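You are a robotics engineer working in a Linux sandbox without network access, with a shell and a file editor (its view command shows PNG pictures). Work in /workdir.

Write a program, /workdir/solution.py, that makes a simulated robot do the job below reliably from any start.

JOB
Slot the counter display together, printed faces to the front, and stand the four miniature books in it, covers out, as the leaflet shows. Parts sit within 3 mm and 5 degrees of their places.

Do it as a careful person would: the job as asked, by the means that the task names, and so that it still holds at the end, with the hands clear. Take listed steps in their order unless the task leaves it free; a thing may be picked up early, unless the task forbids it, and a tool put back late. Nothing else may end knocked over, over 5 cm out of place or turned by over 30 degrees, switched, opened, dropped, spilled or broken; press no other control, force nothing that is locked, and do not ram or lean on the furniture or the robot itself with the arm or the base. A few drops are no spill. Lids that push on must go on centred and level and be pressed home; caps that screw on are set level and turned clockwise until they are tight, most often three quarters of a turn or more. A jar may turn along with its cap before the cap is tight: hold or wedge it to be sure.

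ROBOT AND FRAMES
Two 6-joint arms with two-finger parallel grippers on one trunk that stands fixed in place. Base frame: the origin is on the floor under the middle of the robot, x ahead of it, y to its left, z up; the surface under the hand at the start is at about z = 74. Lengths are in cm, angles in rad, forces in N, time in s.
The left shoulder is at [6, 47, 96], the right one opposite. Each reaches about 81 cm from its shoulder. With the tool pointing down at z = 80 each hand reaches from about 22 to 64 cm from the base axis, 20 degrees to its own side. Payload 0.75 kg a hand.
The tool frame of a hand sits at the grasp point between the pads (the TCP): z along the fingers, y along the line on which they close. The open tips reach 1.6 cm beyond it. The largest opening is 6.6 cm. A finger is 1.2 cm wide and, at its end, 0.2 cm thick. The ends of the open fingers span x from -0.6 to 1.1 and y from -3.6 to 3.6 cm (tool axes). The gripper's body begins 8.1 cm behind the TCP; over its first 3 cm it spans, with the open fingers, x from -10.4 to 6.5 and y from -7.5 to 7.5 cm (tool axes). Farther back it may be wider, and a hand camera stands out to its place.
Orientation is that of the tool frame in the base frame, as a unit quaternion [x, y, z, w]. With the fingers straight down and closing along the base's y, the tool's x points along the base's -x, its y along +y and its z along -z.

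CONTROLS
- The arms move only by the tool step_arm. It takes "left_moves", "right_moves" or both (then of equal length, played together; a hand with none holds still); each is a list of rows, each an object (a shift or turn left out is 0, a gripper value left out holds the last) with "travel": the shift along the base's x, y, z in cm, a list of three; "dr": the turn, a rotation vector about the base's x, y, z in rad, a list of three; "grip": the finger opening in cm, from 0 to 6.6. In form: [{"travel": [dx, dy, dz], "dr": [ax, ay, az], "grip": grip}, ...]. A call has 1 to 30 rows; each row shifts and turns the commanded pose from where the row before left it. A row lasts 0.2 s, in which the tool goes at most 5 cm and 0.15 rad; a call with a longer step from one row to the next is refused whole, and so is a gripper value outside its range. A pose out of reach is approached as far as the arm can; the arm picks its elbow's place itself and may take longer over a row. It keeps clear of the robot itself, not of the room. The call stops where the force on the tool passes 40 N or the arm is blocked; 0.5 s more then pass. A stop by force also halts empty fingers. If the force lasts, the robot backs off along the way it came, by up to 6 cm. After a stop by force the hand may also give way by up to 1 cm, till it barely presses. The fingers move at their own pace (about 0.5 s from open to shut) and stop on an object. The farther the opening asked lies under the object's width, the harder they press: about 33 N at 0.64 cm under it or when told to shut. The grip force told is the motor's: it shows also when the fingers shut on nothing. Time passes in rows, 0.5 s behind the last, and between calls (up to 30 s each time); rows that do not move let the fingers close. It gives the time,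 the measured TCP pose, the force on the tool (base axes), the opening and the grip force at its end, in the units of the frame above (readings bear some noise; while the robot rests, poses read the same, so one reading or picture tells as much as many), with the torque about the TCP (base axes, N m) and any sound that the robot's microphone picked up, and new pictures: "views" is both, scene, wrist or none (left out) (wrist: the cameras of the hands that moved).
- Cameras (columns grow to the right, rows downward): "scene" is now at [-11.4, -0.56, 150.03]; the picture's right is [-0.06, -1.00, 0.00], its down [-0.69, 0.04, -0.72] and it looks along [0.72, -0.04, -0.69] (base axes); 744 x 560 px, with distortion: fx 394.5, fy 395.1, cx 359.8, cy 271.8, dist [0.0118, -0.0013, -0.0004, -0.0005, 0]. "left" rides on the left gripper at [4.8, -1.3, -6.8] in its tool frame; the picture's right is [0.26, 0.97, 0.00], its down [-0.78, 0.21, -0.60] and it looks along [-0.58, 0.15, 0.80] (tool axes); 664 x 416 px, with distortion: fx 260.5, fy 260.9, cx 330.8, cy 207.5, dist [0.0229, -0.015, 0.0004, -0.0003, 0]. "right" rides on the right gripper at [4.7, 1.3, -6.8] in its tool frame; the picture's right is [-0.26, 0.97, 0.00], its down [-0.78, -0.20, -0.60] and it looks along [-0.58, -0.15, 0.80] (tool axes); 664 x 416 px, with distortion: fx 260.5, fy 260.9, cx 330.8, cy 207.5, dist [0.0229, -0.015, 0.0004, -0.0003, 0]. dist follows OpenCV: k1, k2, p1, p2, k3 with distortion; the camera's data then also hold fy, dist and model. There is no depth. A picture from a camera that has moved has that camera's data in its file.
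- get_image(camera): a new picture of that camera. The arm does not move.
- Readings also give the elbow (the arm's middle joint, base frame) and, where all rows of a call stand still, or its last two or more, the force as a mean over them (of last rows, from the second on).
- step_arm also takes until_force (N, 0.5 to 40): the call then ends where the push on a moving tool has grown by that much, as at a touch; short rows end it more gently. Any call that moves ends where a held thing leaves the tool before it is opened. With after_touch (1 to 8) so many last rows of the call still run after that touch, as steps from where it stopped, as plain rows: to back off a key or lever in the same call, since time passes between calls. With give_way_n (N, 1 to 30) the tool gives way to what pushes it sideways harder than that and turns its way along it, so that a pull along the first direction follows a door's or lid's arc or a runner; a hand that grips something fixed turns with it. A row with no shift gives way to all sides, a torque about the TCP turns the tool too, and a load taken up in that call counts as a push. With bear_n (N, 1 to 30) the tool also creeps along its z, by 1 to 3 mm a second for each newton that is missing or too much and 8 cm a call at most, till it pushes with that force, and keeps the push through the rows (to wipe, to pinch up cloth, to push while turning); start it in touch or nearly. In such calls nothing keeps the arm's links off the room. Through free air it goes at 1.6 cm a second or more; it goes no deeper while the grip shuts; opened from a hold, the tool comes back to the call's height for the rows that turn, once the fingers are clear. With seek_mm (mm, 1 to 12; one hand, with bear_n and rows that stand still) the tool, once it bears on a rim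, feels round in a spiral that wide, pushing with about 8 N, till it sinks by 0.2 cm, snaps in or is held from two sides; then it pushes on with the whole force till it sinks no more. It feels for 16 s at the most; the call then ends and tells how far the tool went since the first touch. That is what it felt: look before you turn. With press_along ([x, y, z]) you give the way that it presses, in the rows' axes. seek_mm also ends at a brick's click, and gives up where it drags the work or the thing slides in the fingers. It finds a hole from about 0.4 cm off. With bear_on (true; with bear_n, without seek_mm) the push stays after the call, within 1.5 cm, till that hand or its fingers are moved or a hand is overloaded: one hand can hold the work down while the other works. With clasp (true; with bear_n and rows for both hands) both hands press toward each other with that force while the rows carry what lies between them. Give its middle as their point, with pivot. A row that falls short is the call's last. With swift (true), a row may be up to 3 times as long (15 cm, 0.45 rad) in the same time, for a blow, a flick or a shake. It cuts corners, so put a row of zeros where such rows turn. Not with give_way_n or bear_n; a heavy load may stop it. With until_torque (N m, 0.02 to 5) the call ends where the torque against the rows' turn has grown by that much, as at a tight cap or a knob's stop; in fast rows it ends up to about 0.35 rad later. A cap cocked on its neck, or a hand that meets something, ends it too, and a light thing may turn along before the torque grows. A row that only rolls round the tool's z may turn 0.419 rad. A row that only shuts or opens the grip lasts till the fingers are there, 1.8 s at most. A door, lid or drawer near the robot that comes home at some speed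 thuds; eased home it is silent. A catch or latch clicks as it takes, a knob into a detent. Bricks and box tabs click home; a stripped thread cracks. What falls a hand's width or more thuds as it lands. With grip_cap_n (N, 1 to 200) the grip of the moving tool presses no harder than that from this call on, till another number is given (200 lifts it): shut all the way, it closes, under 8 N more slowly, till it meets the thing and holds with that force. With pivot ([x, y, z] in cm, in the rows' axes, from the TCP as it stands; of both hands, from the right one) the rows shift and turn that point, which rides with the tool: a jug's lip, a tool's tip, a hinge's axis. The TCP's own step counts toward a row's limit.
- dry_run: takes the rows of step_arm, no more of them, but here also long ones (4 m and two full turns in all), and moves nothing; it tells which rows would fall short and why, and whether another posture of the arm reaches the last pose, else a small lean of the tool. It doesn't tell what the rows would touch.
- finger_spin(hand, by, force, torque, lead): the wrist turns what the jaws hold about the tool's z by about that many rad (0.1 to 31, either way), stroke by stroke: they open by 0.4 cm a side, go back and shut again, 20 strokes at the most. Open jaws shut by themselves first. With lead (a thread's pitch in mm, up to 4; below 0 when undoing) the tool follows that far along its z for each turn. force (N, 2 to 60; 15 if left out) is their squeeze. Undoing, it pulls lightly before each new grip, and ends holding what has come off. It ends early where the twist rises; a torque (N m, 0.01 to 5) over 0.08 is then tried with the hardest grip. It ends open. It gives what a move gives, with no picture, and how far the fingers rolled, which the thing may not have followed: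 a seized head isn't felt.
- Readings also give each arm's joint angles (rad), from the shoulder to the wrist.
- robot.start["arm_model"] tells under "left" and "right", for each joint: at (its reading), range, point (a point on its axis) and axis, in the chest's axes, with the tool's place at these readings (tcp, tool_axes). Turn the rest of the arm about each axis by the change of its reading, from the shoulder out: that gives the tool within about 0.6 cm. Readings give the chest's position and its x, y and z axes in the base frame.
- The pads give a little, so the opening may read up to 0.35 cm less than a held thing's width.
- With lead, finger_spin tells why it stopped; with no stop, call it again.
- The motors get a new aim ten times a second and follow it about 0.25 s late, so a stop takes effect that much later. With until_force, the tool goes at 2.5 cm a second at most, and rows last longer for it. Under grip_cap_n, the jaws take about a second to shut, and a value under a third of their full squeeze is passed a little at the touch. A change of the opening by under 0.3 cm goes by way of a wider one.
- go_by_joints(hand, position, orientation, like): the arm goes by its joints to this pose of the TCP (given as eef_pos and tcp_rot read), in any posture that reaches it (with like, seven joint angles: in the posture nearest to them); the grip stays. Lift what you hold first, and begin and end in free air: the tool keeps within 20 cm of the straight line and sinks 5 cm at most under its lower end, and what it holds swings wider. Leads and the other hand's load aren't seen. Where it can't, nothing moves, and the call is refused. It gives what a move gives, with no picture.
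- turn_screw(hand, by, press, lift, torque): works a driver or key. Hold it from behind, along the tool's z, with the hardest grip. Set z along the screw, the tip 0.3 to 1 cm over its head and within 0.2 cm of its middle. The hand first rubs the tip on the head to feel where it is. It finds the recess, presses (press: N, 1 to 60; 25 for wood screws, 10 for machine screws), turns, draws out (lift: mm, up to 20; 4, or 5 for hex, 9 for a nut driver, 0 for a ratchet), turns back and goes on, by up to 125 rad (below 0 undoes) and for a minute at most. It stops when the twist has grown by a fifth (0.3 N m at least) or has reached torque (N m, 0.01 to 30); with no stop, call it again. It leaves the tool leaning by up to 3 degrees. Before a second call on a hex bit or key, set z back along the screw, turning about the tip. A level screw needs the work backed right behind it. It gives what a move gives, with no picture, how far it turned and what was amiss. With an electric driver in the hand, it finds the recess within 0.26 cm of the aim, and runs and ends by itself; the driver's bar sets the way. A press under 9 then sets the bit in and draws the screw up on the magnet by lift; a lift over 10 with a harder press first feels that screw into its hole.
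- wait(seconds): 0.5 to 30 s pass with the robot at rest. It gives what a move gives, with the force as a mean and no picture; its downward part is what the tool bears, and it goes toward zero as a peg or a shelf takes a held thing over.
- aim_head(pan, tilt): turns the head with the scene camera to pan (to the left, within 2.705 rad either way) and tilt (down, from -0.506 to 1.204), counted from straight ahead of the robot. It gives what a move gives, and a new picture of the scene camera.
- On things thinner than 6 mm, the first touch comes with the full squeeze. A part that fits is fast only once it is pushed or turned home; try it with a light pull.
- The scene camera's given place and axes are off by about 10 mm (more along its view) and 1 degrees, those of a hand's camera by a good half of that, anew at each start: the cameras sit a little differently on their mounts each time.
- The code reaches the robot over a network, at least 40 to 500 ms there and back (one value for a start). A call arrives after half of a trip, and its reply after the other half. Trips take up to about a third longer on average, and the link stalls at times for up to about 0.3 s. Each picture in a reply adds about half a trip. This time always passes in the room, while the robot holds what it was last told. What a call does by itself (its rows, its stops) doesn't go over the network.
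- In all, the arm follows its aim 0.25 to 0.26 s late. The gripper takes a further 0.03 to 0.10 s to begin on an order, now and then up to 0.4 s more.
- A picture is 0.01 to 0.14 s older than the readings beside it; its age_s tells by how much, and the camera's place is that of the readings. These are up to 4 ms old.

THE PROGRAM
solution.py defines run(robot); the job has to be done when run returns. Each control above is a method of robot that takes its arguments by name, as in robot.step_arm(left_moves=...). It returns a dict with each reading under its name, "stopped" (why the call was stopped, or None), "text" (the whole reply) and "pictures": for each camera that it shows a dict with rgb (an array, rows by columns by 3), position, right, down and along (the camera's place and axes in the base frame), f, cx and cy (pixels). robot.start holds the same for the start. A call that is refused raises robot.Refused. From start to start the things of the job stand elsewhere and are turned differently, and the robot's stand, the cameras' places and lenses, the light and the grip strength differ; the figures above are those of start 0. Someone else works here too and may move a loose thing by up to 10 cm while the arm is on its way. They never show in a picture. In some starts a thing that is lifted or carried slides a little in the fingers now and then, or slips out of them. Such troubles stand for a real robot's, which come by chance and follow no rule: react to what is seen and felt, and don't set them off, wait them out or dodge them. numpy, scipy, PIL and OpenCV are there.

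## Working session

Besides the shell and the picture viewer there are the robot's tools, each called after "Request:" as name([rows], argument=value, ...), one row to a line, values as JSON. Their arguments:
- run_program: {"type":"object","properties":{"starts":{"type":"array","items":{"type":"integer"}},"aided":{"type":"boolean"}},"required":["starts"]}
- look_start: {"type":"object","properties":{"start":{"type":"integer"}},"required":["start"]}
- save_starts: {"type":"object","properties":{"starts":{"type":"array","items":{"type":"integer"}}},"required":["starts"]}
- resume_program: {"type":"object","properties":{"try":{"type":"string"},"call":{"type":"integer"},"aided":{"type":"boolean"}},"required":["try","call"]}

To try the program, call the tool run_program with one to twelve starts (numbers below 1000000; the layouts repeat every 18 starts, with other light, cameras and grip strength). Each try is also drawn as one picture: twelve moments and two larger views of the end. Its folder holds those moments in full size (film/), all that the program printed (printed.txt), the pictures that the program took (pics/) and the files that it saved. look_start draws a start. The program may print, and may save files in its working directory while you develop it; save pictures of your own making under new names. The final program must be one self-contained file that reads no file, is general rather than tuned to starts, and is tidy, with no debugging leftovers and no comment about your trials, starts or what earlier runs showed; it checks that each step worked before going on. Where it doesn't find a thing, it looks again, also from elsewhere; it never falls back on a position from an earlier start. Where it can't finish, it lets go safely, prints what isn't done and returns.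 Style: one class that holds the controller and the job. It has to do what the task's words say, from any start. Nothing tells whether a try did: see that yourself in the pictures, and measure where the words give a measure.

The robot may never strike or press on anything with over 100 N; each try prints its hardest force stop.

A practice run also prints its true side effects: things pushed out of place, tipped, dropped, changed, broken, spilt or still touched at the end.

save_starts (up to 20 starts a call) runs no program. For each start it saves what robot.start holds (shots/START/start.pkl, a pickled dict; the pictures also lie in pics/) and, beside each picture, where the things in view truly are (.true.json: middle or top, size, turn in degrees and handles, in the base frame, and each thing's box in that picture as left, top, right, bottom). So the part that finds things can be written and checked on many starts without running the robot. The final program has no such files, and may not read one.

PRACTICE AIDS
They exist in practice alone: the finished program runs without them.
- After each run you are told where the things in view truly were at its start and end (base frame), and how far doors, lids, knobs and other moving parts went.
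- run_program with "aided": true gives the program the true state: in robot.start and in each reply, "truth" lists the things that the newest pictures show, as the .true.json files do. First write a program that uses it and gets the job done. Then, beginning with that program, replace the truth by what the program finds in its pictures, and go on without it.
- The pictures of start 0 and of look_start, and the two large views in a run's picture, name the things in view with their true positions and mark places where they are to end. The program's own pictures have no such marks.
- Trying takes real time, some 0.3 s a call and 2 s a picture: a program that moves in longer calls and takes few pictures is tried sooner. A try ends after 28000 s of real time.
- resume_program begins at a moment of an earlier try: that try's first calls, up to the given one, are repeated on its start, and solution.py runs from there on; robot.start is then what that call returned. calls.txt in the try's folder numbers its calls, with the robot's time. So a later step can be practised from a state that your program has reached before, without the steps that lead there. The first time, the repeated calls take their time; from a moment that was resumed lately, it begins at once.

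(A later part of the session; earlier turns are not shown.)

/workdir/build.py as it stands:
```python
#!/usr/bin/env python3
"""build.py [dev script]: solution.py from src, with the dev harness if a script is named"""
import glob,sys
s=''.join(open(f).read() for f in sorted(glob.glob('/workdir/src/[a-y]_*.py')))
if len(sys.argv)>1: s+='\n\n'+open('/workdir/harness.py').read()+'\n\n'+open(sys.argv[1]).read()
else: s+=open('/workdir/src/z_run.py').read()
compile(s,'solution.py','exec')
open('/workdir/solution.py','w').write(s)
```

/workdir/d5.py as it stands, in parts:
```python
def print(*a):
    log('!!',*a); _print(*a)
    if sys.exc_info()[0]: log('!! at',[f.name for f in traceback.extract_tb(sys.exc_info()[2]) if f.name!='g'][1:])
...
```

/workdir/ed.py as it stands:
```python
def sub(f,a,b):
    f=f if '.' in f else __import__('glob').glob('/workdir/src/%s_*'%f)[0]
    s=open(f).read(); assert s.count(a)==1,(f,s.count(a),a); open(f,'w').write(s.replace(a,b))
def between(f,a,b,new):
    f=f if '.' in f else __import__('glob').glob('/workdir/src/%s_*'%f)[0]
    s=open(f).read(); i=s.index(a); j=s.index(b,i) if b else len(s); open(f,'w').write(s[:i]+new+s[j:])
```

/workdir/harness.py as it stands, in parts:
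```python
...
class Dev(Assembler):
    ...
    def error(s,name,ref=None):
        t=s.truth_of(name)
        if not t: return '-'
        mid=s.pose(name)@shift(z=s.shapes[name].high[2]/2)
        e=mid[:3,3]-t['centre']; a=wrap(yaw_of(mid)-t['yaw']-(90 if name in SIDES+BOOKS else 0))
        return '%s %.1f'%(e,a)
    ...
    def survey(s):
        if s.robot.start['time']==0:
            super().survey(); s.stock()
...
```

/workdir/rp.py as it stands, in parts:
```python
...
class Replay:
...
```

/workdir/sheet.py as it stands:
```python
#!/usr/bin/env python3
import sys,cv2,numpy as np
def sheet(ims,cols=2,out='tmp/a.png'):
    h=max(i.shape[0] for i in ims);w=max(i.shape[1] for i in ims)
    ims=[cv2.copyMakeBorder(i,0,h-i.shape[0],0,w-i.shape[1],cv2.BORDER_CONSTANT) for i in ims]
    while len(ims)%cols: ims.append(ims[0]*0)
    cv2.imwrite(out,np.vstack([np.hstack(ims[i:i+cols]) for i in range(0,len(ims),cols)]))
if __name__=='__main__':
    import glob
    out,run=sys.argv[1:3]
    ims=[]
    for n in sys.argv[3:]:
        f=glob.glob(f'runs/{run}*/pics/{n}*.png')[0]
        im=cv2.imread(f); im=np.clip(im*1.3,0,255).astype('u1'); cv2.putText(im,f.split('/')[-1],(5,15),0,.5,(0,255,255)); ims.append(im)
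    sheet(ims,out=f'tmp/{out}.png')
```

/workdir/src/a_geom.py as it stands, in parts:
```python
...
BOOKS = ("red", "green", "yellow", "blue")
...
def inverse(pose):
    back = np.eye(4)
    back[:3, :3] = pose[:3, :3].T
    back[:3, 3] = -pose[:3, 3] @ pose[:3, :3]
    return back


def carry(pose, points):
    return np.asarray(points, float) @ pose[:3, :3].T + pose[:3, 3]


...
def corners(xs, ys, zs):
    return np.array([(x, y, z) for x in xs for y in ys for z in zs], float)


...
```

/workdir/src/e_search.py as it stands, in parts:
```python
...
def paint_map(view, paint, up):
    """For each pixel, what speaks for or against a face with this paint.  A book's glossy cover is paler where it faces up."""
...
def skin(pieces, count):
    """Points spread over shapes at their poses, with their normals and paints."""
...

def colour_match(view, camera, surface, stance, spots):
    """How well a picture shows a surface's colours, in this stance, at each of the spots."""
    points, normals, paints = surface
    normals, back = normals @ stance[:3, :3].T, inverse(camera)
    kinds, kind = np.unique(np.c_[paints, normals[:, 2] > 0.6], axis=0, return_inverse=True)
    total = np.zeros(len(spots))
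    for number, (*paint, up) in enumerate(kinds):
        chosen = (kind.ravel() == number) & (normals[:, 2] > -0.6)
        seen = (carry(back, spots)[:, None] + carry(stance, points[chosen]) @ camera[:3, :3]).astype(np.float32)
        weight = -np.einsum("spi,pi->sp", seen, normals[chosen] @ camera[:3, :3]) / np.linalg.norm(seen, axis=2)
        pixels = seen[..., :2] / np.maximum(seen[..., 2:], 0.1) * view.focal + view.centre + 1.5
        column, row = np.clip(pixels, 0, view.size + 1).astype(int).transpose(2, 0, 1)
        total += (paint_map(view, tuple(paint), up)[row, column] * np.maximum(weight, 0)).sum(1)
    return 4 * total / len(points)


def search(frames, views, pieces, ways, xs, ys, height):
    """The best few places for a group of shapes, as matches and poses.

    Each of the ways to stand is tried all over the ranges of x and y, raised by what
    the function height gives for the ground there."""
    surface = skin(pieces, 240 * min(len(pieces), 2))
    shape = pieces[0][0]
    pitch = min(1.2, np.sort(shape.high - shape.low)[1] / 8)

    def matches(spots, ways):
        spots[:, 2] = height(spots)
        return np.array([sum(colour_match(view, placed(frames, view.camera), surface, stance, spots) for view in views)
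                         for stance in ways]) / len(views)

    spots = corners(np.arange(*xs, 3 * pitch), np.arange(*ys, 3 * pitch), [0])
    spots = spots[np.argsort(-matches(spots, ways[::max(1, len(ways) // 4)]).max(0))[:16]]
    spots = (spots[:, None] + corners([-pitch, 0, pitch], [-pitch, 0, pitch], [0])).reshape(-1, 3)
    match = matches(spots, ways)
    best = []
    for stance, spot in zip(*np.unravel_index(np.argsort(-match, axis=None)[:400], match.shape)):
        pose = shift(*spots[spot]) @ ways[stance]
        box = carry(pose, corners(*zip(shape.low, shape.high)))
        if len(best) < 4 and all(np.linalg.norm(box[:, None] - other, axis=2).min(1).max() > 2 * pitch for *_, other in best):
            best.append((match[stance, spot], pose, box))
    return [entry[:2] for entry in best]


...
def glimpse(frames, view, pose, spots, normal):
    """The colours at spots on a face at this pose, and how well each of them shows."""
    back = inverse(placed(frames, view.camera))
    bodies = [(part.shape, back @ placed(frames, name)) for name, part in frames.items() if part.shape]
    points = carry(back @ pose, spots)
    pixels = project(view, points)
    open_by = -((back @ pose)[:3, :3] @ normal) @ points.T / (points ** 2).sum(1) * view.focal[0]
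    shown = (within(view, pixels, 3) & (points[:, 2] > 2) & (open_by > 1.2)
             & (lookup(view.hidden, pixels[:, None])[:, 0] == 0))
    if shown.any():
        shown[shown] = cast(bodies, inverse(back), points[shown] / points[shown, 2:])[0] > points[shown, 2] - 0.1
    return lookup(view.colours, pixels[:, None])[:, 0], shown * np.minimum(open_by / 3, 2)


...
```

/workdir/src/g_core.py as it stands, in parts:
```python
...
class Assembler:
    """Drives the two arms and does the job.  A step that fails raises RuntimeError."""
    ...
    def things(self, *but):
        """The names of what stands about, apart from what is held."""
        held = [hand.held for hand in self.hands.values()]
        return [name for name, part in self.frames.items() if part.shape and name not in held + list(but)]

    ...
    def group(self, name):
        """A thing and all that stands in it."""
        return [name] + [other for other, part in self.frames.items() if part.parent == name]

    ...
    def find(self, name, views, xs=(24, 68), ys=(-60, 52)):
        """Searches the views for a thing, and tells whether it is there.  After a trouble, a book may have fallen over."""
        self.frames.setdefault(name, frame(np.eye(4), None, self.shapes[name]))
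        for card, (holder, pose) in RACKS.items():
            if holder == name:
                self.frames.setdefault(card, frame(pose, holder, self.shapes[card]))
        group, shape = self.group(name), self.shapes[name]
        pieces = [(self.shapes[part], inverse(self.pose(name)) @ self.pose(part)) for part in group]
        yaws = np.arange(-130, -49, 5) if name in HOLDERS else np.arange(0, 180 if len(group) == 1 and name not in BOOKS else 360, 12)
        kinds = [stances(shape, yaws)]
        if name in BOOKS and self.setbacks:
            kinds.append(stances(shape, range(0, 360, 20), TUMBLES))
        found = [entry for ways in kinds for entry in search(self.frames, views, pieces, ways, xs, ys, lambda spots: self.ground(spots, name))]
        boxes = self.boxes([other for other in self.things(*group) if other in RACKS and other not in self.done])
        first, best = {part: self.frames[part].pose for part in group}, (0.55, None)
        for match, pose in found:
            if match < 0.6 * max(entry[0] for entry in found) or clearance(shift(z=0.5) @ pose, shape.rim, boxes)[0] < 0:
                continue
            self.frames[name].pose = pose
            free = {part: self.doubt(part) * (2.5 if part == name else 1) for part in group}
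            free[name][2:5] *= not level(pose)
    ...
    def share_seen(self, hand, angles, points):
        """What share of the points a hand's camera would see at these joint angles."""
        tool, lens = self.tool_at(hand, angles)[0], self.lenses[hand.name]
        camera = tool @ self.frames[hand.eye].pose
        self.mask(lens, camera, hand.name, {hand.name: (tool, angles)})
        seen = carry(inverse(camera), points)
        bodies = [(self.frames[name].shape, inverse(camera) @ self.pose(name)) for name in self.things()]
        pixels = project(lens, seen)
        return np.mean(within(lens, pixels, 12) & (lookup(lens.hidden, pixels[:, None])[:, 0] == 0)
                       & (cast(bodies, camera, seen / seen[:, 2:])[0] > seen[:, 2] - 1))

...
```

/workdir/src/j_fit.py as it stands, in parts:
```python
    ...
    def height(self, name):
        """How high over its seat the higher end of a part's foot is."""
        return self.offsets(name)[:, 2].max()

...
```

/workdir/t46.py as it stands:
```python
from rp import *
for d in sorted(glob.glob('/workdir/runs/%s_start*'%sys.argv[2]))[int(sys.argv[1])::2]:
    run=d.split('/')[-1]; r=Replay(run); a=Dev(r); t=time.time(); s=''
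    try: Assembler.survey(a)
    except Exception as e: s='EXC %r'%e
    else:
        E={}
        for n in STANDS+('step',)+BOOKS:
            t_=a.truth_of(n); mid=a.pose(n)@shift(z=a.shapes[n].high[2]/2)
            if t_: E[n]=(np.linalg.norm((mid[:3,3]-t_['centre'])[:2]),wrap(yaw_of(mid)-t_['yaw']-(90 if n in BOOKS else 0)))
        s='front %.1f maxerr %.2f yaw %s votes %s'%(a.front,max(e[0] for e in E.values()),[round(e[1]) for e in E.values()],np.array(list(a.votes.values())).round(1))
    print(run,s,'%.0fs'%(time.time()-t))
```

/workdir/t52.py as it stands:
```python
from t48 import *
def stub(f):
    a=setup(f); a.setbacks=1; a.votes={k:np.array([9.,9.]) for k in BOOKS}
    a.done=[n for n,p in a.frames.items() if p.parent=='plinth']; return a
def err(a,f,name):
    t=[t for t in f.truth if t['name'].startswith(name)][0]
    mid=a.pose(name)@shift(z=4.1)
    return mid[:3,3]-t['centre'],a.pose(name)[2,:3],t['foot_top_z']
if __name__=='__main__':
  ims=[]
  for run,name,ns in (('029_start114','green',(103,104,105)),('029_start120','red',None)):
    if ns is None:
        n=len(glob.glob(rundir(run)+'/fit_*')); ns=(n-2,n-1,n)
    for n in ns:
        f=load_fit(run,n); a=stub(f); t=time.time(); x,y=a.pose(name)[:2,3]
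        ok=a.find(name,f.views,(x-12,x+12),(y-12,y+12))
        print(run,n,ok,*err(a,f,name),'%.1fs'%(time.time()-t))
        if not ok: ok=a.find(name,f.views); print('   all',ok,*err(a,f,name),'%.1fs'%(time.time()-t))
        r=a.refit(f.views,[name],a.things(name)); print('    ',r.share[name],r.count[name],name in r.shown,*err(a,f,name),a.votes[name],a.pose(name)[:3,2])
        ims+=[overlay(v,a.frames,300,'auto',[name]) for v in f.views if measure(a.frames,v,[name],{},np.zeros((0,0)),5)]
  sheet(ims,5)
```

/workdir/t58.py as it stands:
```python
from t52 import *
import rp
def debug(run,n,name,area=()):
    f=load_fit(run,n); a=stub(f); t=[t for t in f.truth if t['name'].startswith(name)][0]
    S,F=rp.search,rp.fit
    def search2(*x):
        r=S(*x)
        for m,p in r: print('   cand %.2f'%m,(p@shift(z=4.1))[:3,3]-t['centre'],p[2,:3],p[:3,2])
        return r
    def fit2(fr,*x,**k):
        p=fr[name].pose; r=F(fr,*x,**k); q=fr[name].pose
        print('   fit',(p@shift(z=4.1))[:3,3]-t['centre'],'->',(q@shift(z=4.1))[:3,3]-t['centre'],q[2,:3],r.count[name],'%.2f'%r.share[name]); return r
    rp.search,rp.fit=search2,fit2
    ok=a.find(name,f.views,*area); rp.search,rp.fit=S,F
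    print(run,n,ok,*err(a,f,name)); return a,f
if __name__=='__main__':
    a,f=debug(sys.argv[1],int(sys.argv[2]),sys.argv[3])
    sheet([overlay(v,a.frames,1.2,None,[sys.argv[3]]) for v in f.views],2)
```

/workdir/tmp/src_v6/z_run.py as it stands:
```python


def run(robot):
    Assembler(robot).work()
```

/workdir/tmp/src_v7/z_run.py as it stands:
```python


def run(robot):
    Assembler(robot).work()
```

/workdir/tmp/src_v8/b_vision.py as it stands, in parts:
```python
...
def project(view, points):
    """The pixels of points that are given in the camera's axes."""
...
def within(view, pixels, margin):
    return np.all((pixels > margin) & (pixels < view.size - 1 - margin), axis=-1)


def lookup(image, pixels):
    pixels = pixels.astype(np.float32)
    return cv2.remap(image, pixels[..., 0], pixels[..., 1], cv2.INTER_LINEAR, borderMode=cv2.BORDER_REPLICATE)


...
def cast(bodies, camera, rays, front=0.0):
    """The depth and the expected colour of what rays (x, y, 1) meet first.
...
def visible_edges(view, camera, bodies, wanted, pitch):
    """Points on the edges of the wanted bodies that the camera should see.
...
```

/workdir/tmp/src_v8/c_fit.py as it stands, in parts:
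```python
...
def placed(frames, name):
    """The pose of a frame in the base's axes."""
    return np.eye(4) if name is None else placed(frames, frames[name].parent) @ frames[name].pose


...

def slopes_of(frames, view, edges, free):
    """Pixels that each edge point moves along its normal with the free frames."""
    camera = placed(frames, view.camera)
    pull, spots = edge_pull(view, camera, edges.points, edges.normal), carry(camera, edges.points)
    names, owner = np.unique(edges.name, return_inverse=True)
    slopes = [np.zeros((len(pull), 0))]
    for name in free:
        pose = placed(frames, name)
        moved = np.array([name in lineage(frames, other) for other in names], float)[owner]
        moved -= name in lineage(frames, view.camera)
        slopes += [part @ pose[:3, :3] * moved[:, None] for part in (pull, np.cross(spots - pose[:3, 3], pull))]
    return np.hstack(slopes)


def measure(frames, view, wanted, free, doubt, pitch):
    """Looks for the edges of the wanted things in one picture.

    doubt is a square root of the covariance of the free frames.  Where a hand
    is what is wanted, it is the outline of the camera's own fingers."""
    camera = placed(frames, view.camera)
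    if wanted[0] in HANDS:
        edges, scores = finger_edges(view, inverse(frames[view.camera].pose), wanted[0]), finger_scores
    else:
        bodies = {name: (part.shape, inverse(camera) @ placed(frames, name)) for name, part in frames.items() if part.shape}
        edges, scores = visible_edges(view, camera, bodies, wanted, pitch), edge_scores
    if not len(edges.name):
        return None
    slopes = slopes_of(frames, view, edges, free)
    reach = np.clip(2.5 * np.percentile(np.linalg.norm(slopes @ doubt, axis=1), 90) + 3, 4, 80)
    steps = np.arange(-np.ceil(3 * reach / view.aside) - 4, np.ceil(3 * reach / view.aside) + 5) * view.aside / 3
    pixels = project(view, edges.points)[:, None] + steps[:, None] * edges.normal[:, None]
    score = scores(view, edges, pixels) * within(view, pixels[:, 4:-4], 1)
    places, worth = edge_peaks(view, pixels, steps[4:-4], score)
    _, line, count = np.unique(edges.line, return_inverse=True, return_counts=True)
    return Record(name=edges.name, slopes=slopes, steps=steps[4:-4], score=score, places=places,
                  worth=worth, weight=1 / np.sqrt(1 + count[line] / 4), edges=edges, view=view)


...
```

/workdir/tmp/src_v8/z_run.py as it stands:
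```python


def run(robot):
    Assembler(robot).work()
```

View /workdir/tmp/a.png

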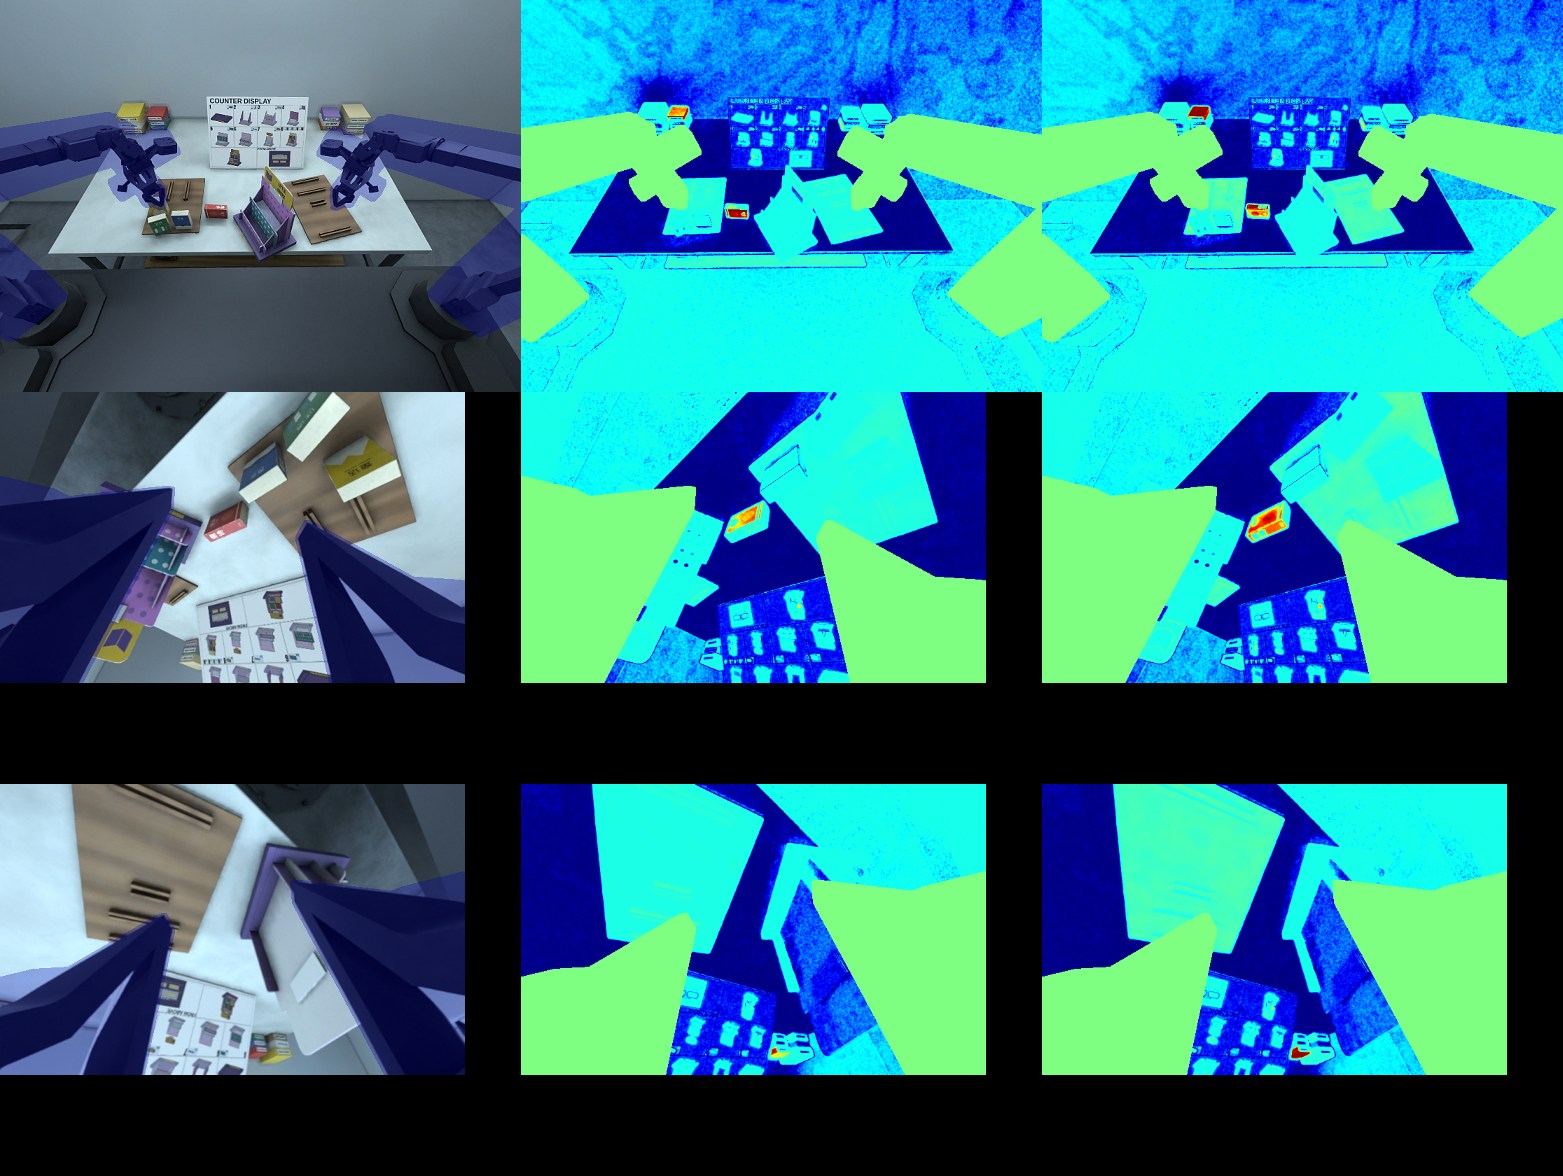

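```bash
cd /workdir && python3 - <<'E'
from ed import *
sub('e','''def colour_match(view, camera, surface, stance, spots):
    """How well a picture shows a surface's colours, in this stance, at each of the spots."""''','''def colour_match(view, camera, surface, stance, spots, least):
    """How well a picture shows a surface's colours, in this stance, at each of the spots.  No pixel counts under least."""''')
sub('e','total += (paint_map(view, tuple(paint), up)[row, column] * np.maximum(weight, 0)).sum(1)','total += (np.maximum(paint_map(view, tuple(paint), up)[row, column], least) * np.maximum(weight, 0)).sum(1)')
between('e','def search(','    best = []','''def search(frames, views, group, ways, xs, ys, height):
    """The best few places for a thing with all that stands in it, as matches and poses.

    Each of the ways to stand is tried all over the ranges of x and y, raised by
    what the function height gives for the ground there.  A picture in which
    other things hide a place has no say in it."""
    shape = frames[group[0]].shape
    pieces = [(frames[name].shape, inverse(placed(frames, group[0])) @ placed(frames, name)) for name in group]
    surface = skin(pieces, 240 * min(len(pieces), 2))
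    pitch = min(1.2, np.sort(shape.high - shape.low)[1] / 8)

    def matches(spots, ways, least=-1.0):
        spots[:, 2] = height(spots)
        total = np.zeros((len(ways), len(spots)))
        for view in views:
            camera = placed(frames, view.camera)
            middles = carry(inverse(camera), spots + [0, 0, 3])
            depth = cast(bodies_before(frames, camera, group).values(), camera, middles / np.maximum(middles[:, 2:], 0.1))[0]
            clear = depth > middles[:, 2] - 5
            if clear.any():
                total[:, clear] += [colour_match(view, camera, surface, way, spots[clear], least) for way in ways]
        return total / len(views)

    spots = corners(np.arange(*xs, 3 * pitch), np.arange(*ys, 3 * pitch), [0])
    rough = matches(spots, ways[::max(1, len(ways) // 4)], -0.1 if group[0] in BOOKS else -1.0)
    spots = spots[np.argsort(-rough.max(0))[:16]]
    spots = (spots[:, None] + corners([-pitch, 0, pitch], [-pitch, 0, pitch], [0])).reshape(-1, 3)
    match = matches(spots, ways)
''')
sub('c','''def slopes_of(''','''def bodies_before(frames, camera, but=()):
    """The shapes of the things, with their poses in a camera's axes."""
    return {name: (part.shape, inverse(camera) @ placed(frames, name)) for name, part in frames.items() if part.shape and name not in but}


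def slopes_of(''')
sub('c','''        bodies = {name: (part.shape, inverse(camera) @ placed(frames, name)) for name, part in frames.items() if part.shape}
        edges, scores = visible_edges(view, camera, bodies, wanted, pitch), edge_scores''','''        edges, scores = visible_edges(view, camera, bodies_before(frames, camera), wanted, pitch), edge_scores''')
between('e','    back = inverse(placed(frames, view.camera))\n    bodies','    return lookup(view.colours','''    camera = placed(frames, view.camera)
    pose = inverse(camera) @ pose
    points = carry(pose, spots)
    pixels = project(view, points)
    open_by = -(pose[:3, :3] @ normal) @ points.T / (points ** 2).sum(1) * view.focal[0]
    shown = (within(view, pixels, 3) & (points[:, 2] > 2) & (open_by > 1.2)
             & (lookup(view.hidden, pixels[:, None])[:, 0] == 0))
    if shown.any():
        points = points[shown]
        shown[shown] = cast(bodies_before(frames, camera).values(), camera, points / points[:, 2:])[0] > points[:, 2] - 0.1
''')
sub('g','''        pieces = [(self.shapes[part], inverse(self.pose(name)) @ self.pose(part)) for part in group]
''','')
sub('g','search(self.frames, views, pieces, ways,','search(self.frames, views, group, ways,')
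sub('g','''        bodies = [(self.frames[name].shape, inverse(camera) @ self.pose(name)) for name in self.things()]
''','''        bodies = bodies_before(self.frames, camera, [hand.held for hand in self.hands.values()]).values()
''')
E
python3 t58.py 029_start120 98 red | tail -10; sed -i 's/np.array(list(a.votes.values())).round(1)/np.array(list(a.votes.values()))[:,0].round(1)/' t46.py; (python3 t46.py 0 029 > tmp/o1 2>&1 & python3 t46.py 1 029 > tmp/o2 2>&1; wait); cat tmp/o1 tmp/o2
```

```text
   cand 0.01 [ 2.6 22.4  2.1] [0. 0. 1.] [0. 0. 1.]
   cand 0.23 [0.5 0.7 0. ] [-1.  0.  0.] [ 0. -1.  0.]
   cand 0.20 [-0.2  0.7  0. ] [-1.  0.  0.] [ 0.17 -0.98  0.  ]
   cand 0.19 [ 0.5   0.   -0.45] [-0.5   0.87  0.  ] [ 0. -1.  0.]
   cand 0.19 [-0.2  0.   0. ] [-1.  0.  0.] [-0.17 -0.98  0.  ]
   fit [0.5 0.7 0. ] -> [ 0.37  0.15 -0.5 ] [-1.   -0.01 -0.01] 42 0.72
   fit [-0.2  0.7  0. ] -> [ 0.34  0.19 -0.46] [-1.   -0.02 -0.02] 44 0.74
   fit [ 0.5   0.   -0.45] -> [ 1.32  0.52 -1.51] [-0.41  0.88 -0.25] 54 0.46
   fit [-0.2  0.   0. ] -> [ 0.37  0.15 -0.5 ] [-1.   -0.01 -0.01] 42 0.72
029_start120 98 True [ 0.34  0.19 -0.46] [-1.   -0.02 -0.02] [74.0, 79.6]
029_start112 front 32.8 maxerr 0.58 yaw [0, 1, 0, 0, 1, 0, 0, 0] votes [0.3 0.8 0.5 0.6 0.5] 27s
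029_start114 front 27.8 maxerr 0.47 yaw [0, -1, 0, 0, 0, -1, -1, 0] votes [1.1 0.5 0.2 0.4 0.7] 23s
029_start116 front 32.5 maxerr 0.32 yaw [0, 0, 0, 0, -2, 0, 0, -1] votes [0.4 0.7 0.2 0.1 0.7] 24s
029_start118 EXC EOFError('replay ends at 12 step_arm') 22s
029_start120 front 27.8 maxerr 0.45 yaw [0, 0, 0, 0, 1, 0, 0, 1] votes [1.4 1.3 0.  0.1 0. ] 26s
029_start122 front 32.5 maxerr 0.25 yaw [1, 1, 0, 180, 1, 0, 1, 1] votes [1.  1.  0.4 0.5 0.6] 25s
029_start113 front 27.8 maxerr 0.46 yaw [0, 0, 0, -180, 0, 1, -1, 0] votes [0.6 1.6 0.7 1.3 0. ] 27s
029_start115 front 22.8 maxerr 0.41 yaw [0, 0, 0, -180, 0, 0, 0, 0] votes [0.2 0.7 0.  1.1 0.5] 25s
029_start117 front 23.0 maxerr 0.61 yaw [1, 1, 0, -180, 1, 1, 1, 2] votes [1.4 1.4 0.2 0.6 0.1] 24s
029_start119 front 32.5 maxerr 0.20 yaw [0, 0, 0, -180, 1, 0, 0, 0] votes [1.1 0.4 0.5 0.6 0.6] 26s
029_start121 front 27.8 maxerr 0.23 yaw [1, 0, 0, 0, 1, 0, 0, 0] votes [0.2 0.5 0.  0.  0.7] 25s
029_start123 front 27.8 maxerr 0.59 yaw [1, 1, 1, -179, -1, 1, 1, 1] votes [0.2 0.2 0.1 0.4 0.3] 26s
```

```bash
cd /workdir && W=200 ./lg2 029_start118 | head -24; python3 - <<'E'
from rp import *
r=Replay('029_start118'); a=Dev(r)
F=a.find
def find(n,*x,**k):
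    ok=F(n,*x,**k); print(n,ok,a.error(n)); return ok
a.find=find
import builtins,rp; rp.print=builtins.print
try: Assembler.survey(a)
except Exception as e: traceback.print_exc()
builtins.print([k for k,_,_ in r.rec[:20]])
E
```

```text
[4 9s] reckon left [3. 0 . -8. 0 .]
[5 13s] reckon right [5. 0 . -5. -3. 4.]
[10 13s] fit#1 scene+left+right cross holder 276/0.65 moved [. -.02 0 0 -.01 -.03] err [.12 .24 -.01] -.0 8.3s
[10 13s] cross holder [51.22 -23.76 73.99] -83 err [.12 .24 -.01] -.0 
[10 13s] lip [38.29 -25.41 74.8] -83 err [.07 .09 .] -.1 
[10 13s] header [51.77 -23.74 74.79] -83 err [.11 .16 -.01] .1 
[10 13s] middle [57.92 -22.99 74.8] -83 err [.13 .22 .] -.3 
[10 13s] back [63.63 -22.37 74.81] -83 err [-.13 .13 .] -.0 
[10 13s] side holder [51.11 28.66 74.] -83 err [-.29 .36 -.] 1.1 
[10 13s] left side [57.52 25.95 74.81] 6 err [-.2 .26 -.] .5 
[10 13s] right side [56.58 32.87 74.78] 7 err [-.37 .36 -.03] 1.2 
[10 13s] plinth [46.33 3.49 74.01] -138 err [-.07 .29 .01] .7 vote .84
[10 13s] step [45.25 -29.77 74.8] 99 err [.15 .13 -.] -179.8 
[10 13s] red [47.17 23.4 74.8] -82 err [-.33 .3 .] 1.6 vote 1.00
[10 13s] green [41.13 33.65 74.8] 162 err [-.37 .25 -.] .4 vote .14
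[10 13s] yellow [46.97 34.58 74.81] -71 err [-.33 .28 .01] .3 vote .01
[10 13s] blue [40.72 22.6 74.8] -83 err [-.28 .2 .] 1.5 vote .14
[10 13s] DRAG [46.33 3.49] -138 to [41. -1.55]
[13 52s] fit#2 right+scene plinth 240/0.80 moved [.05 .29 0 0 0 -.28] err [.08 .04 .01] .4 2.0s
[14 57s] stroke r miss [-.1 -.14 .15] rot [.5 -.5 .1]
[16 57s] fit#3 right+scene plinth 240/0.72 moved [-.04 -.07 0 0 0 .07] err [.06 .12 .01] .5 .6s
[17 62s] stroke r miss [.01 -.08 .03] rot [0 .2 -.2]
[18 66s] THRUST r miss [.02 .02 -.09] rot [-.3 .4 -.2]
[19 67s] gap right .0 -> 2.3
cross holder True [ 0.47  0.68 -0.  ] -0.4
side holder True [ 0.07 -0.18 -0.  ] 0.7
plinth True [ 0.28  0.24 -0.  ] 179.7
step True [ 0.17  0.14 -0.  ] -179.8
red True [-0.33  0.29  0.  ] 1.7
green True [-0.39  0.24 -0.  ] 0.6
yellow False [-47.3 -34.3 -74.8] 71.0
yellow False [-47.3 -34.3 -74.8] 71.0
['start', 'aim_head', 'step_arm', 'step_arm', 'step_arm', 'step_arm', 'get_image', 'get_image', 'get_image', 'get_image', 'get_image', 'step_arm', 'get_image', 'get_image', 'step_arm', 'get_image', 'get_image', 'step_arm', 'step_arm', 'step_arm']Traceback (most recent call last):
  File "<stdin>", line 8, in <module>
  File "<string>", line 1602, in survey
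  File "<string>", line 1577, in seek
  File "<string>", line 1506, in watch
  File "<string>", line 1310, in travel
  File "<string>", line 1136, in play
  File "<string>", line 1158, in send
  File "<string>", line 2215, in g
  File "/workdir/rp.py", line 24, in g
    if s.i>=len(s.rec) or s.rec[s.i][0]!=k: raise EOFError('replay ends at %d %s'%(s.i,k))
                                            ^^^^^^^^^^^^^^^^^^^^^^^^^^^^^^^^^^^^^^^^^^^^^^
EOFError: replay ends at 12 step_arm
```

```bash
cd /workdir && python3 - <<'E'
from ed import *
sub('e','''            middles = carry(inverse(camera), spots + [0, 0, 3])
            depth = cast(bodies_before(frames, camera, group).values(), camera, middles / np.maximum(middles[:, 2:], 0.1))[0]
            clear = depth > middles[:, 2] - 5
''','''            points = carry(inverse(camera), np.vstack([spots + [0, 0, rise] for rise in (2, shape.high[2])]))
            depth = cast(bodies_before(frames, camera, group).values(), camera, points / np.maximum(points[:, 2:], 0.1))[0]
            clear = (depth > points[:, 2] - 5).reshape(2, -1).any(0)
''')
E
python3 t58.py 029_start120 98 red | tail -1; (python3 t46.py 0 02[89] > tmp/o1 2>&1 & python3 t46.py 1 02[89] > tmp/o2 2>&1; wait); cat tmp/o1 tmp/o2
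```

```text
029_start120 98 True [ 0.34  0.19 -0.46] [-1.   -0.02 -0.02] [74.0, 79.6]
028_start100 front 32.5 maxerr 0.58 yaw [0, 1, 1, -180, 1, 0, 0, 1] votes [0.9 0.4 0.1 0.4 0.8] 22s
028_start102 front 27.8 maxerr 0.46 yaw [0, 0, 0, 0, 1, 0, 0, 1] votes [1.2 1.2 0.  0.1 0. ] 22s
028_start104 front 32.5 maxerr 0.33 yaw [1, 1, 1, 180, 1, 0, 1, 1] votes [0.9 1.2 0.3 0.6 0.8] 20s
028_start106 front 27.8 maxerr 0.41 yaw [1, 1, 0, 0, 1, 1, 1, 1] votes [1.1 0.2 0.  0.6 0.4] 18s
028_start108 front 28.0 maxerr 0.50 yaw [1, 0, 0, 180, 0, 1, -1, 0] votes [1.4 0.9 0.4 0.5 0.7] 21s
028_start110 front 27.8 maxerr 0.36 yaw [0, 1, 0, 0, -1, 0, 0, 0] votes [0.7 0.  0.  1.  0.5] 21s
029_start112 front 32.8 maxerr 0.58 yaw [0, 1, 0, 0, 1, 0, 0, 0] votes [0.3 0.8 0.5 0.6 0.5] 21s
029_start114 front 27.8 maxerr 0.47 yaw [0, -1, 0, 0, 0, -1, -1, 0] votes [1.1 0.5 0.2 0.4 0.7] 23s
029_start116 front 32.5 maxerr 0.32 yaw [0, 0, 0, 0, -2, 0, 0, -1] votes [0.4 0.7 0.2 0.1 0.7] 22s
029_start118 front 32.5 maxerr 0.46 yaw [0, 1, 1, -180, 2, 0, 0, 1] votes [0.9 1.1 0.1 0.2 0.8] 25s
029_start120 front 27.8 maxerr 0.45 yaw [0, 0, 0, 0, 1, 0, 0, 1] votes [1.4 1.3 0.  0.1 0. ] 23s
029_start122 front 32.5 maxerr 0.25 yaw [1, 1, 0, 180, 1, 0, 1, 1] votes [1.  1.  0.4 0.5 0.6] 29s
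028_start101 front 32.5 maxerr 0.28 yaw [0, 0, 0, -180, 0, 0, 0, 0] votes [1.3 1.2 0.6 0.7 1.7] 22s
028_start103 front 27.8 maxerr 0.27 yaw [1, 0, 0, 1, 1, -1, 0, 0] votes [0.1 0.5 0.1 0.  0.2] 20s
028_start105 front 27.8 maxerr 0.66 yaw [1, 1, 1, -179, -1, 0, 1, 0] votes [0.4 0.4 0.6 0.6 0.5] 20s
028_start107 front 27.8 maxerr 0.46 yaw [0, 0, 1, 1, -1, 0, -1, 0] votes [1.3 1.3 0.1 0.9 0.8] 21s
028_start109 front 32.8 maxerr 0.47 yaw [1, 1, 0, -179, 0, 0, 0, 1] votes [0.7 0.9 0.1 0.  0.4] 20s
028_start111 front 28.0 maxerr 0.38 yaw [0, 0, 0, 180, 1, -1, -1, 0] votes [1.6 0.  0.9 1.1 0.4] 20s
029_start113 front 27.8 maxerr 0.46 yaw [0, 0, 0, -180, 0, 1, -1, 0] votes [0.6 1.6 0.7 1.3 0. ] 20s
029_start115 front 22.8 maxerr 0.41 yaw [0, 0, 0, -180, 0, 0, 0, 0] votes [0.2 0.7 0.  1.1 0.5] 22s
029_start117 front 23.0 maxerr 0.61 yaw [1, 1, 0, -180, 1, 1, 1, 2] votes [1.4 1.4 0.2 0.6 0.1] 24s
029_start119 front 32.5 maxerr 0.20 yaw [0, 0, 0, -180, 1, 0, 0, 0] votes [1.1 0.4 0.5 0.6 0.6] 26s
029_start121 front 27.8 maxerr 0.23 yaw [1, 0, 0, 0, 1, 0, 0, 0] votes [0.2 0.5 0.  0.  0.7] 24s
029_start123 front 27.8 maxerr 0.59 yaw [1, 1, 1, -179, -1, 1, 1, 1] votes [0.2 0.2 0.1 0.4 0.3] 21s
```

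```bash
cd /workdir && ./build.py d6.py
```

```text
(no output)
```

Request:
run_program(starts=[0,1,2,6], aided=true)

```text
start 0: the program ran to its end; ended at 1373 s after 489 calls; force stops 0; side effects: none; picture: runs/030_start0/film.png
truly, at the start (base frame, cm): display plinth middle [55.6, 0.5, 75.0], turned 172.0 degrees; side panel middle [54.1, 24.6, 82.5], turned -95.0 degrees; side panel middle [53.4, 17.7, 82.5], turned -95.0 degrees; front lip middle [35.5, -30.0, 76.6], turned -87.0 degrees; middle panel middle [55.2, -28.8, 79.2], turned -87.0 degrees; back panel middle [61.0, -28.5, 83.3], turned -87.0 degrees; card step middle [35.7, -1.2, 77.0], turned -29.0 degrees; header sign middle [49.0, -29.2, 78.8], turned -87.0 degrees; red miniature book middle [42.9, 17.8, 78.9], turned 175.0 degrees; green miniature book middle [38.9, 27.4, 78.9], turned -19.0 degrees; yellow miniature book middle [43.8, 27.2, 78.9], turned 175.0 degrees; blue miniature book middle [36.4, 18.5, 78.9], turned 175.0 degrees; side panel holder middle [47.8, 22.1, 75.1], turned -95.0 degrees; cross panel holder middle [48.5, -29.3, 75.0], turned -87.0 degrees; counter display leaflet middle [77.5, -3.0, 87.3], turned -90.0 degrees
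truly, at the end (base frame, cm): display plinth middle [36.6, -5.4, 75.0], turned -146.0 degrees; side panel middle [55.1, 25.4, 82.5], turned -95.0 degrees; side panel middle [53.4, 17.6, 82.5], turned -95.0 degrees; front lip middle [35.5, -30.0, 76.6], turned -87.0 degrees; middle panel middle [55.2, -28.8, 79.2], turned -87.0 degrees; back panel middle [61.0, -28.5, 83.3], turned -87.0 degrees; card step middle [42.2, -29.4, 77.8], turned 94.0 degrees; header sign middle [49.0, -29.2, 78.8], turned -87.0 degrees; red miniature book middle [49.6, 6.2, 78.1], turned -162.0 degrees; green miniature book middle [37.1, 28.4, 78.9], turned -161.0 degrees; yellow miniature book middle [44.4, 23.8, 78.9], turned -101.0 degrees; blue miniature book middle [37.4, 15.8, 78.9], turned -131.0 degrees; cross panel holder middle [48.5, -29.3, 75.0], turned -87.0 degrees; side panel holder middle [47.8, 22.1, 75.1], turned -95.0 degrees
Trouble: test drop
Trouble: test drop
Trouble: test drop
Trouble: test drop
Trouble: test drop
Trouble: test drop
Trouble: test drop
Trouble: the yellow is not where it was
Trouble: the yellow is not where it was
Trouble: test drop
Not in place: left side, right side, step, back, middle, lip, header, red, green, yellow, blue

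start 1: the program ran to its end; ended at 1329 s after 478 calls; force stops 0; side effects: none; picture: runs/030_start1/film.png
truly, at the start (base frame, cm): display plinth middle [56.9, 3.0, 75.0], turned 85.0 degrees; side panel middle [57.2, 30.4, 82.5], turned -96.0 degrees; side panel middle [56.5, 23.4, 82.5], turned -96.0 degrees; front lip middle [39.5, -21.4, 76.6], turned -90.0 degrees; middle panel middle [59.3, -21.3, 79.2], turned -90.0 degrees; back panel middle [65.1, -21.2, 83.3], turned -90.0 degrees; card step middle [46.0, -21.4, 77.8], turned -90.0 degrees; header sign middle [53.0, -21.3, 78.8], turned -90.0 degrees; red miniature book middle [46.0, 23.7, 78.9], turned 174.0 degrees; green miniature book middle [40.5, 33.7, 78.9], turned 174.0 degrees; yellow miniature book middle [46.9, 33.0, 78.9], turned 174.0 degrees; blue miniature book middle [39.5, 24.4, 78.9], turned 174.0 degrees; cross panel holder middle [52.5, -21.3, 75.0], turned -90.0 degrees; side panel holder middle [50.9, 27.9, 75.1], turned -96.0 degrees
truly, at the end (base frame, cm): display plinth middle [40.2, 0.6, 75.0], turned -152.0 degrees; side panel middle [57.3, 30.4, 82.5], turned -96.0 degrees; side panel middle [56.7, 23.8, 82.5], turned -96.0 degrees; front lip middle [39.5, -21.4, 76.6], turned -90.0 degrees; middle panel middle [59.3, -21.3, 79.2], turned -90.0 degrees; back panel middle [65.1, -21.2, 83.3], turned -90.0 degrees; card step middle [46.0, -21.4, 77.8], turned -90.0 degrees; header sign middle [53.0, -21.3, 78.8], turned -90.0 degrees; red miniature book middle [50.3, 9.9, 75.1], turned -169.0 degrees; green miniature book middle [41.3, 15.0, 80.7], turned 79.0 degrees; yellow miniature book middle [47.3, 23.6, 75.9], turned -109.0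 degrees; blue miniature book middle [40.4, 17.3, 75.7], turned 84.0 degrees; side panel holder middle [51.0, 27.9, 75.1], turned -96.0 degrees; cross panel holder middle [52.5, -21.3, 75.0], turned -90.0 degrees
Trouble: test drop
Trouble: test drop
Trouble: test drop
Trouble: none of the books can be reached
Trouble: none of the books can be reached
Trouble: none of the books can be reached
Trouble: test drop
Trouble: none of the books can be reached
Trouble: none of the books can be reached
Trouble: test drop
Trouble: test drop
Trouble: the blue is not where it was
Trouble: the blue is not where it was
Trouble: the blue is not where it was
Trouble: test drop
Trouble: the green is not where it was
Trouble: the green is not to be seen
Not in place: left side, right side, step, back, middle, lip, header, red, green, yellow, blue

start 2: the program ran to its end; ended at 1534 s after 584 calls; force stops 1, the hardest at 40 N; side effects: display book was dropped, not set down; display book was dropped, not set down; display book was dropped, not set down; picture: runs/030_start2/film.png
truly, at the start (base frame, cm): display plinth middle [55.7, 5.1, 75.0], turned 103.0 degrees; side panel middle [53.8, 32.5, 82.5], turned -91.0 degrees; side panel middle [53.8, 25.5, 82.5], turned -91.0 degrees; front lip middle [35.4, -25.9, 76.6], turned -95.0 degrees; middle panel middle [55.1, -27.7, 79.2], turned -95.0 degrees; back panel middle [60.9, -28.3, 83.3], turned -95.0 degrees; card step middle [38.1, -4.2, 77.0], turned 102.0 degrees; header sign middle [48.9, -27.2, 78.8], turned -95.0 degrees; red miniature book middle [42.1, 23.6, 78.9], turned -112.0 degrees; green miniature book middle [34.9, 33.3, 78.9], turned -111.0 degrees; yellow miniature book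 middle [42.5, 33.2, 78.9], turned -139.0 degrees; blue miniature book middle [36.7, 24.9, 78.9], turned 179.0 degrees; cross panel holder middle [48.4, -27.1, 75.0], turned -95.0 degrees; side panel holder middle [47.8, 29.4, 75.1], turned -91.0 degrees
truly, at the end (base frame, cm): display plinth middle [36.3, -3.7, 75.0], turned -151.0 degrees; side panel middle [53.8, 32.5, 82.5], turned -91.0 degrees; side panel middle [53.8, 25.5, 82.5], turned -91.0 degrees; front lip middle [35.4, -25.9, 76.6], turned -95.0 degrees; middle panel middle [55.2, -27.7, 79.2], turned -95.0 degrees; back panel middle [60.9, -28.3, 83.3], turned -95.0 degrees; card step middle [42.0, -26.5, 77.8], turned -96.0 degrees; header sign middle [48.9, -27.2, 78.8], turned -95.0 degrees; red miniature book middle [42.3, 10.2, 76.1], turned 57.0 degrees; green miniature book middle [32.9, 7.5, 75.1], turned 10.0 degrees; yellow miniature book middle [43.9, 17.1, 76.2], turned 89.0 degrees; blue miniature book middle [33.3, 7.7, 80.3], turned 51.0 degrees; side panel holder middle [47.8, 29.4, 75.1], turned -91.0 degrees; cross panel holder middle [48.4, -27.1, 75.0], turned -95.0 degrees
Trouble: test drop
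Trouble: test drop
Trouble: something is in the left hand's way
Trouble: something is in the left hand's way
Trouble: the fingers missed the green
Trouble: test drop
Trouble: the red is not where it was
Trouble: the red is not where it was
Trouble: test drop
Trouble: test drop
Trouble: the yellow is not where it was
Trouble: the yellow is not where it was
Trouble: the yellow is not where it was
Trouble: test drop
Trouble: the left arm was stopped: stopped in row 14 (left hand): the force on the tool passed its limit at 40 N (the readings are from after the stop); the commanded pose is now the measured one
Trouble: the blue is not where it was
Trouble: the blue is not where it was
Trouble: the blue is not where it was
Trouble: the blue is not where it was
Not in place: left side, right side, step, back, middle, lip, header, red, green, yellow, blue

start 6: the program ran to its end; ended at 1175 s after 295 calls; force stops 0; side effects: display book on the floor; picture: runs/030_start6/film.png
truly, at the start (base frame, cm): display plinth middle [53.1, -3.4, 75.0], turned -61.0 degrees; side panel middle [51.6, 26.9, 82.5], turned -95.0 degrees; side panel middle [50.9, 19.9, 82.5], turned -95.0 degrees; front lip middle [35.3, -32.1, 76.6], turned -89.0 degrees; middle panel middle [55.1, -31.7, 79.2], turned -89.0 degrees; back panel middle [60.9, -31.6, 83.3], turned -89.0 degrees; card step middle [30.3, -41.4, 77.0], turned 89.0 degrees; header sign middle [48.8, -31.8, 78.8], turned -89.0 degrees; red miniature book middle [40.4, 20.1, 78.9], turned 175.0 degrees; green miniature book middle [34.8, 30.1, 78.9], turned 175.0 degrees; yellow miniature book middle [41.3, 29.4, 78.9], turned 175.0 degrees; blue miniature book middle [35.1, 18.7, 78.9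], turned -180.0 degrees; cross panel holder middle [48.3, -31.8, 75.0], turned -89.0 degrees; side panel holder middle [45.3, 24.3, 75.1], turned -95.0 degrees
truly, at the end (base frame, cm): display plinth middle [36.3, -5.9, 75.0], turned -145.0 degrees; side panel middle [51.6, 26.9, 82.5], turned -95.0 degrees; side panel middle [50.9, 19.9, 82.5], turned -95.0 degrees; front lip middle [35.3, -32.1, 76.6], turned -89.0 degrees; middle panel middle [55.1, -31.7, 79.2], turned -89.0 degrees; back panel middle [60.9, -31.6, 83.3], turned -89.0 degrees; card step middle [30.3, -41.4, 77.0], turned 89.0 degrees; header sign middle [48.8, -31.8, 78.8], turned -89.0 degrees; red miniature book middle [43.8, 6.9, 75.1], turned 76.0 degrees; green miniature book middle [37.1, 28.7, 75.9], turned 108.0 degrees; yellow miniature book middle [41.2, 29.5, 78.9], turned 179.0 degrees; cross panel holder middle [48.3, -31.8, 75.0], turned -89.0 degrees; side panel holder middle [45.3, 24.3, 75.1], turned -95.0 degrees
Trouble: test drop
Trouble: test drop
Trouble: none of the books can be reached
Trouble: none of the books can be reached
Trouble: none of the books can be reached
Trouble: test drop
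Trouble: none of the books can be reached
Trouble: none of the books can be reached
Trouble: the left hand finds no free way
Trouble: test drop
Trouble: the blue is not to be seen
Trouble: the blue is not to be seen
Trouble: the blue is not to be seen
Trouble: the blue is not to be seen
Trouble: the blue is not to be seen
Trouble: the blue is not to be seen
Trouble: the blue is not to be seen
Not in place: left side, right side, step, back, middle, lip, header, red, green, yellow, blue
```

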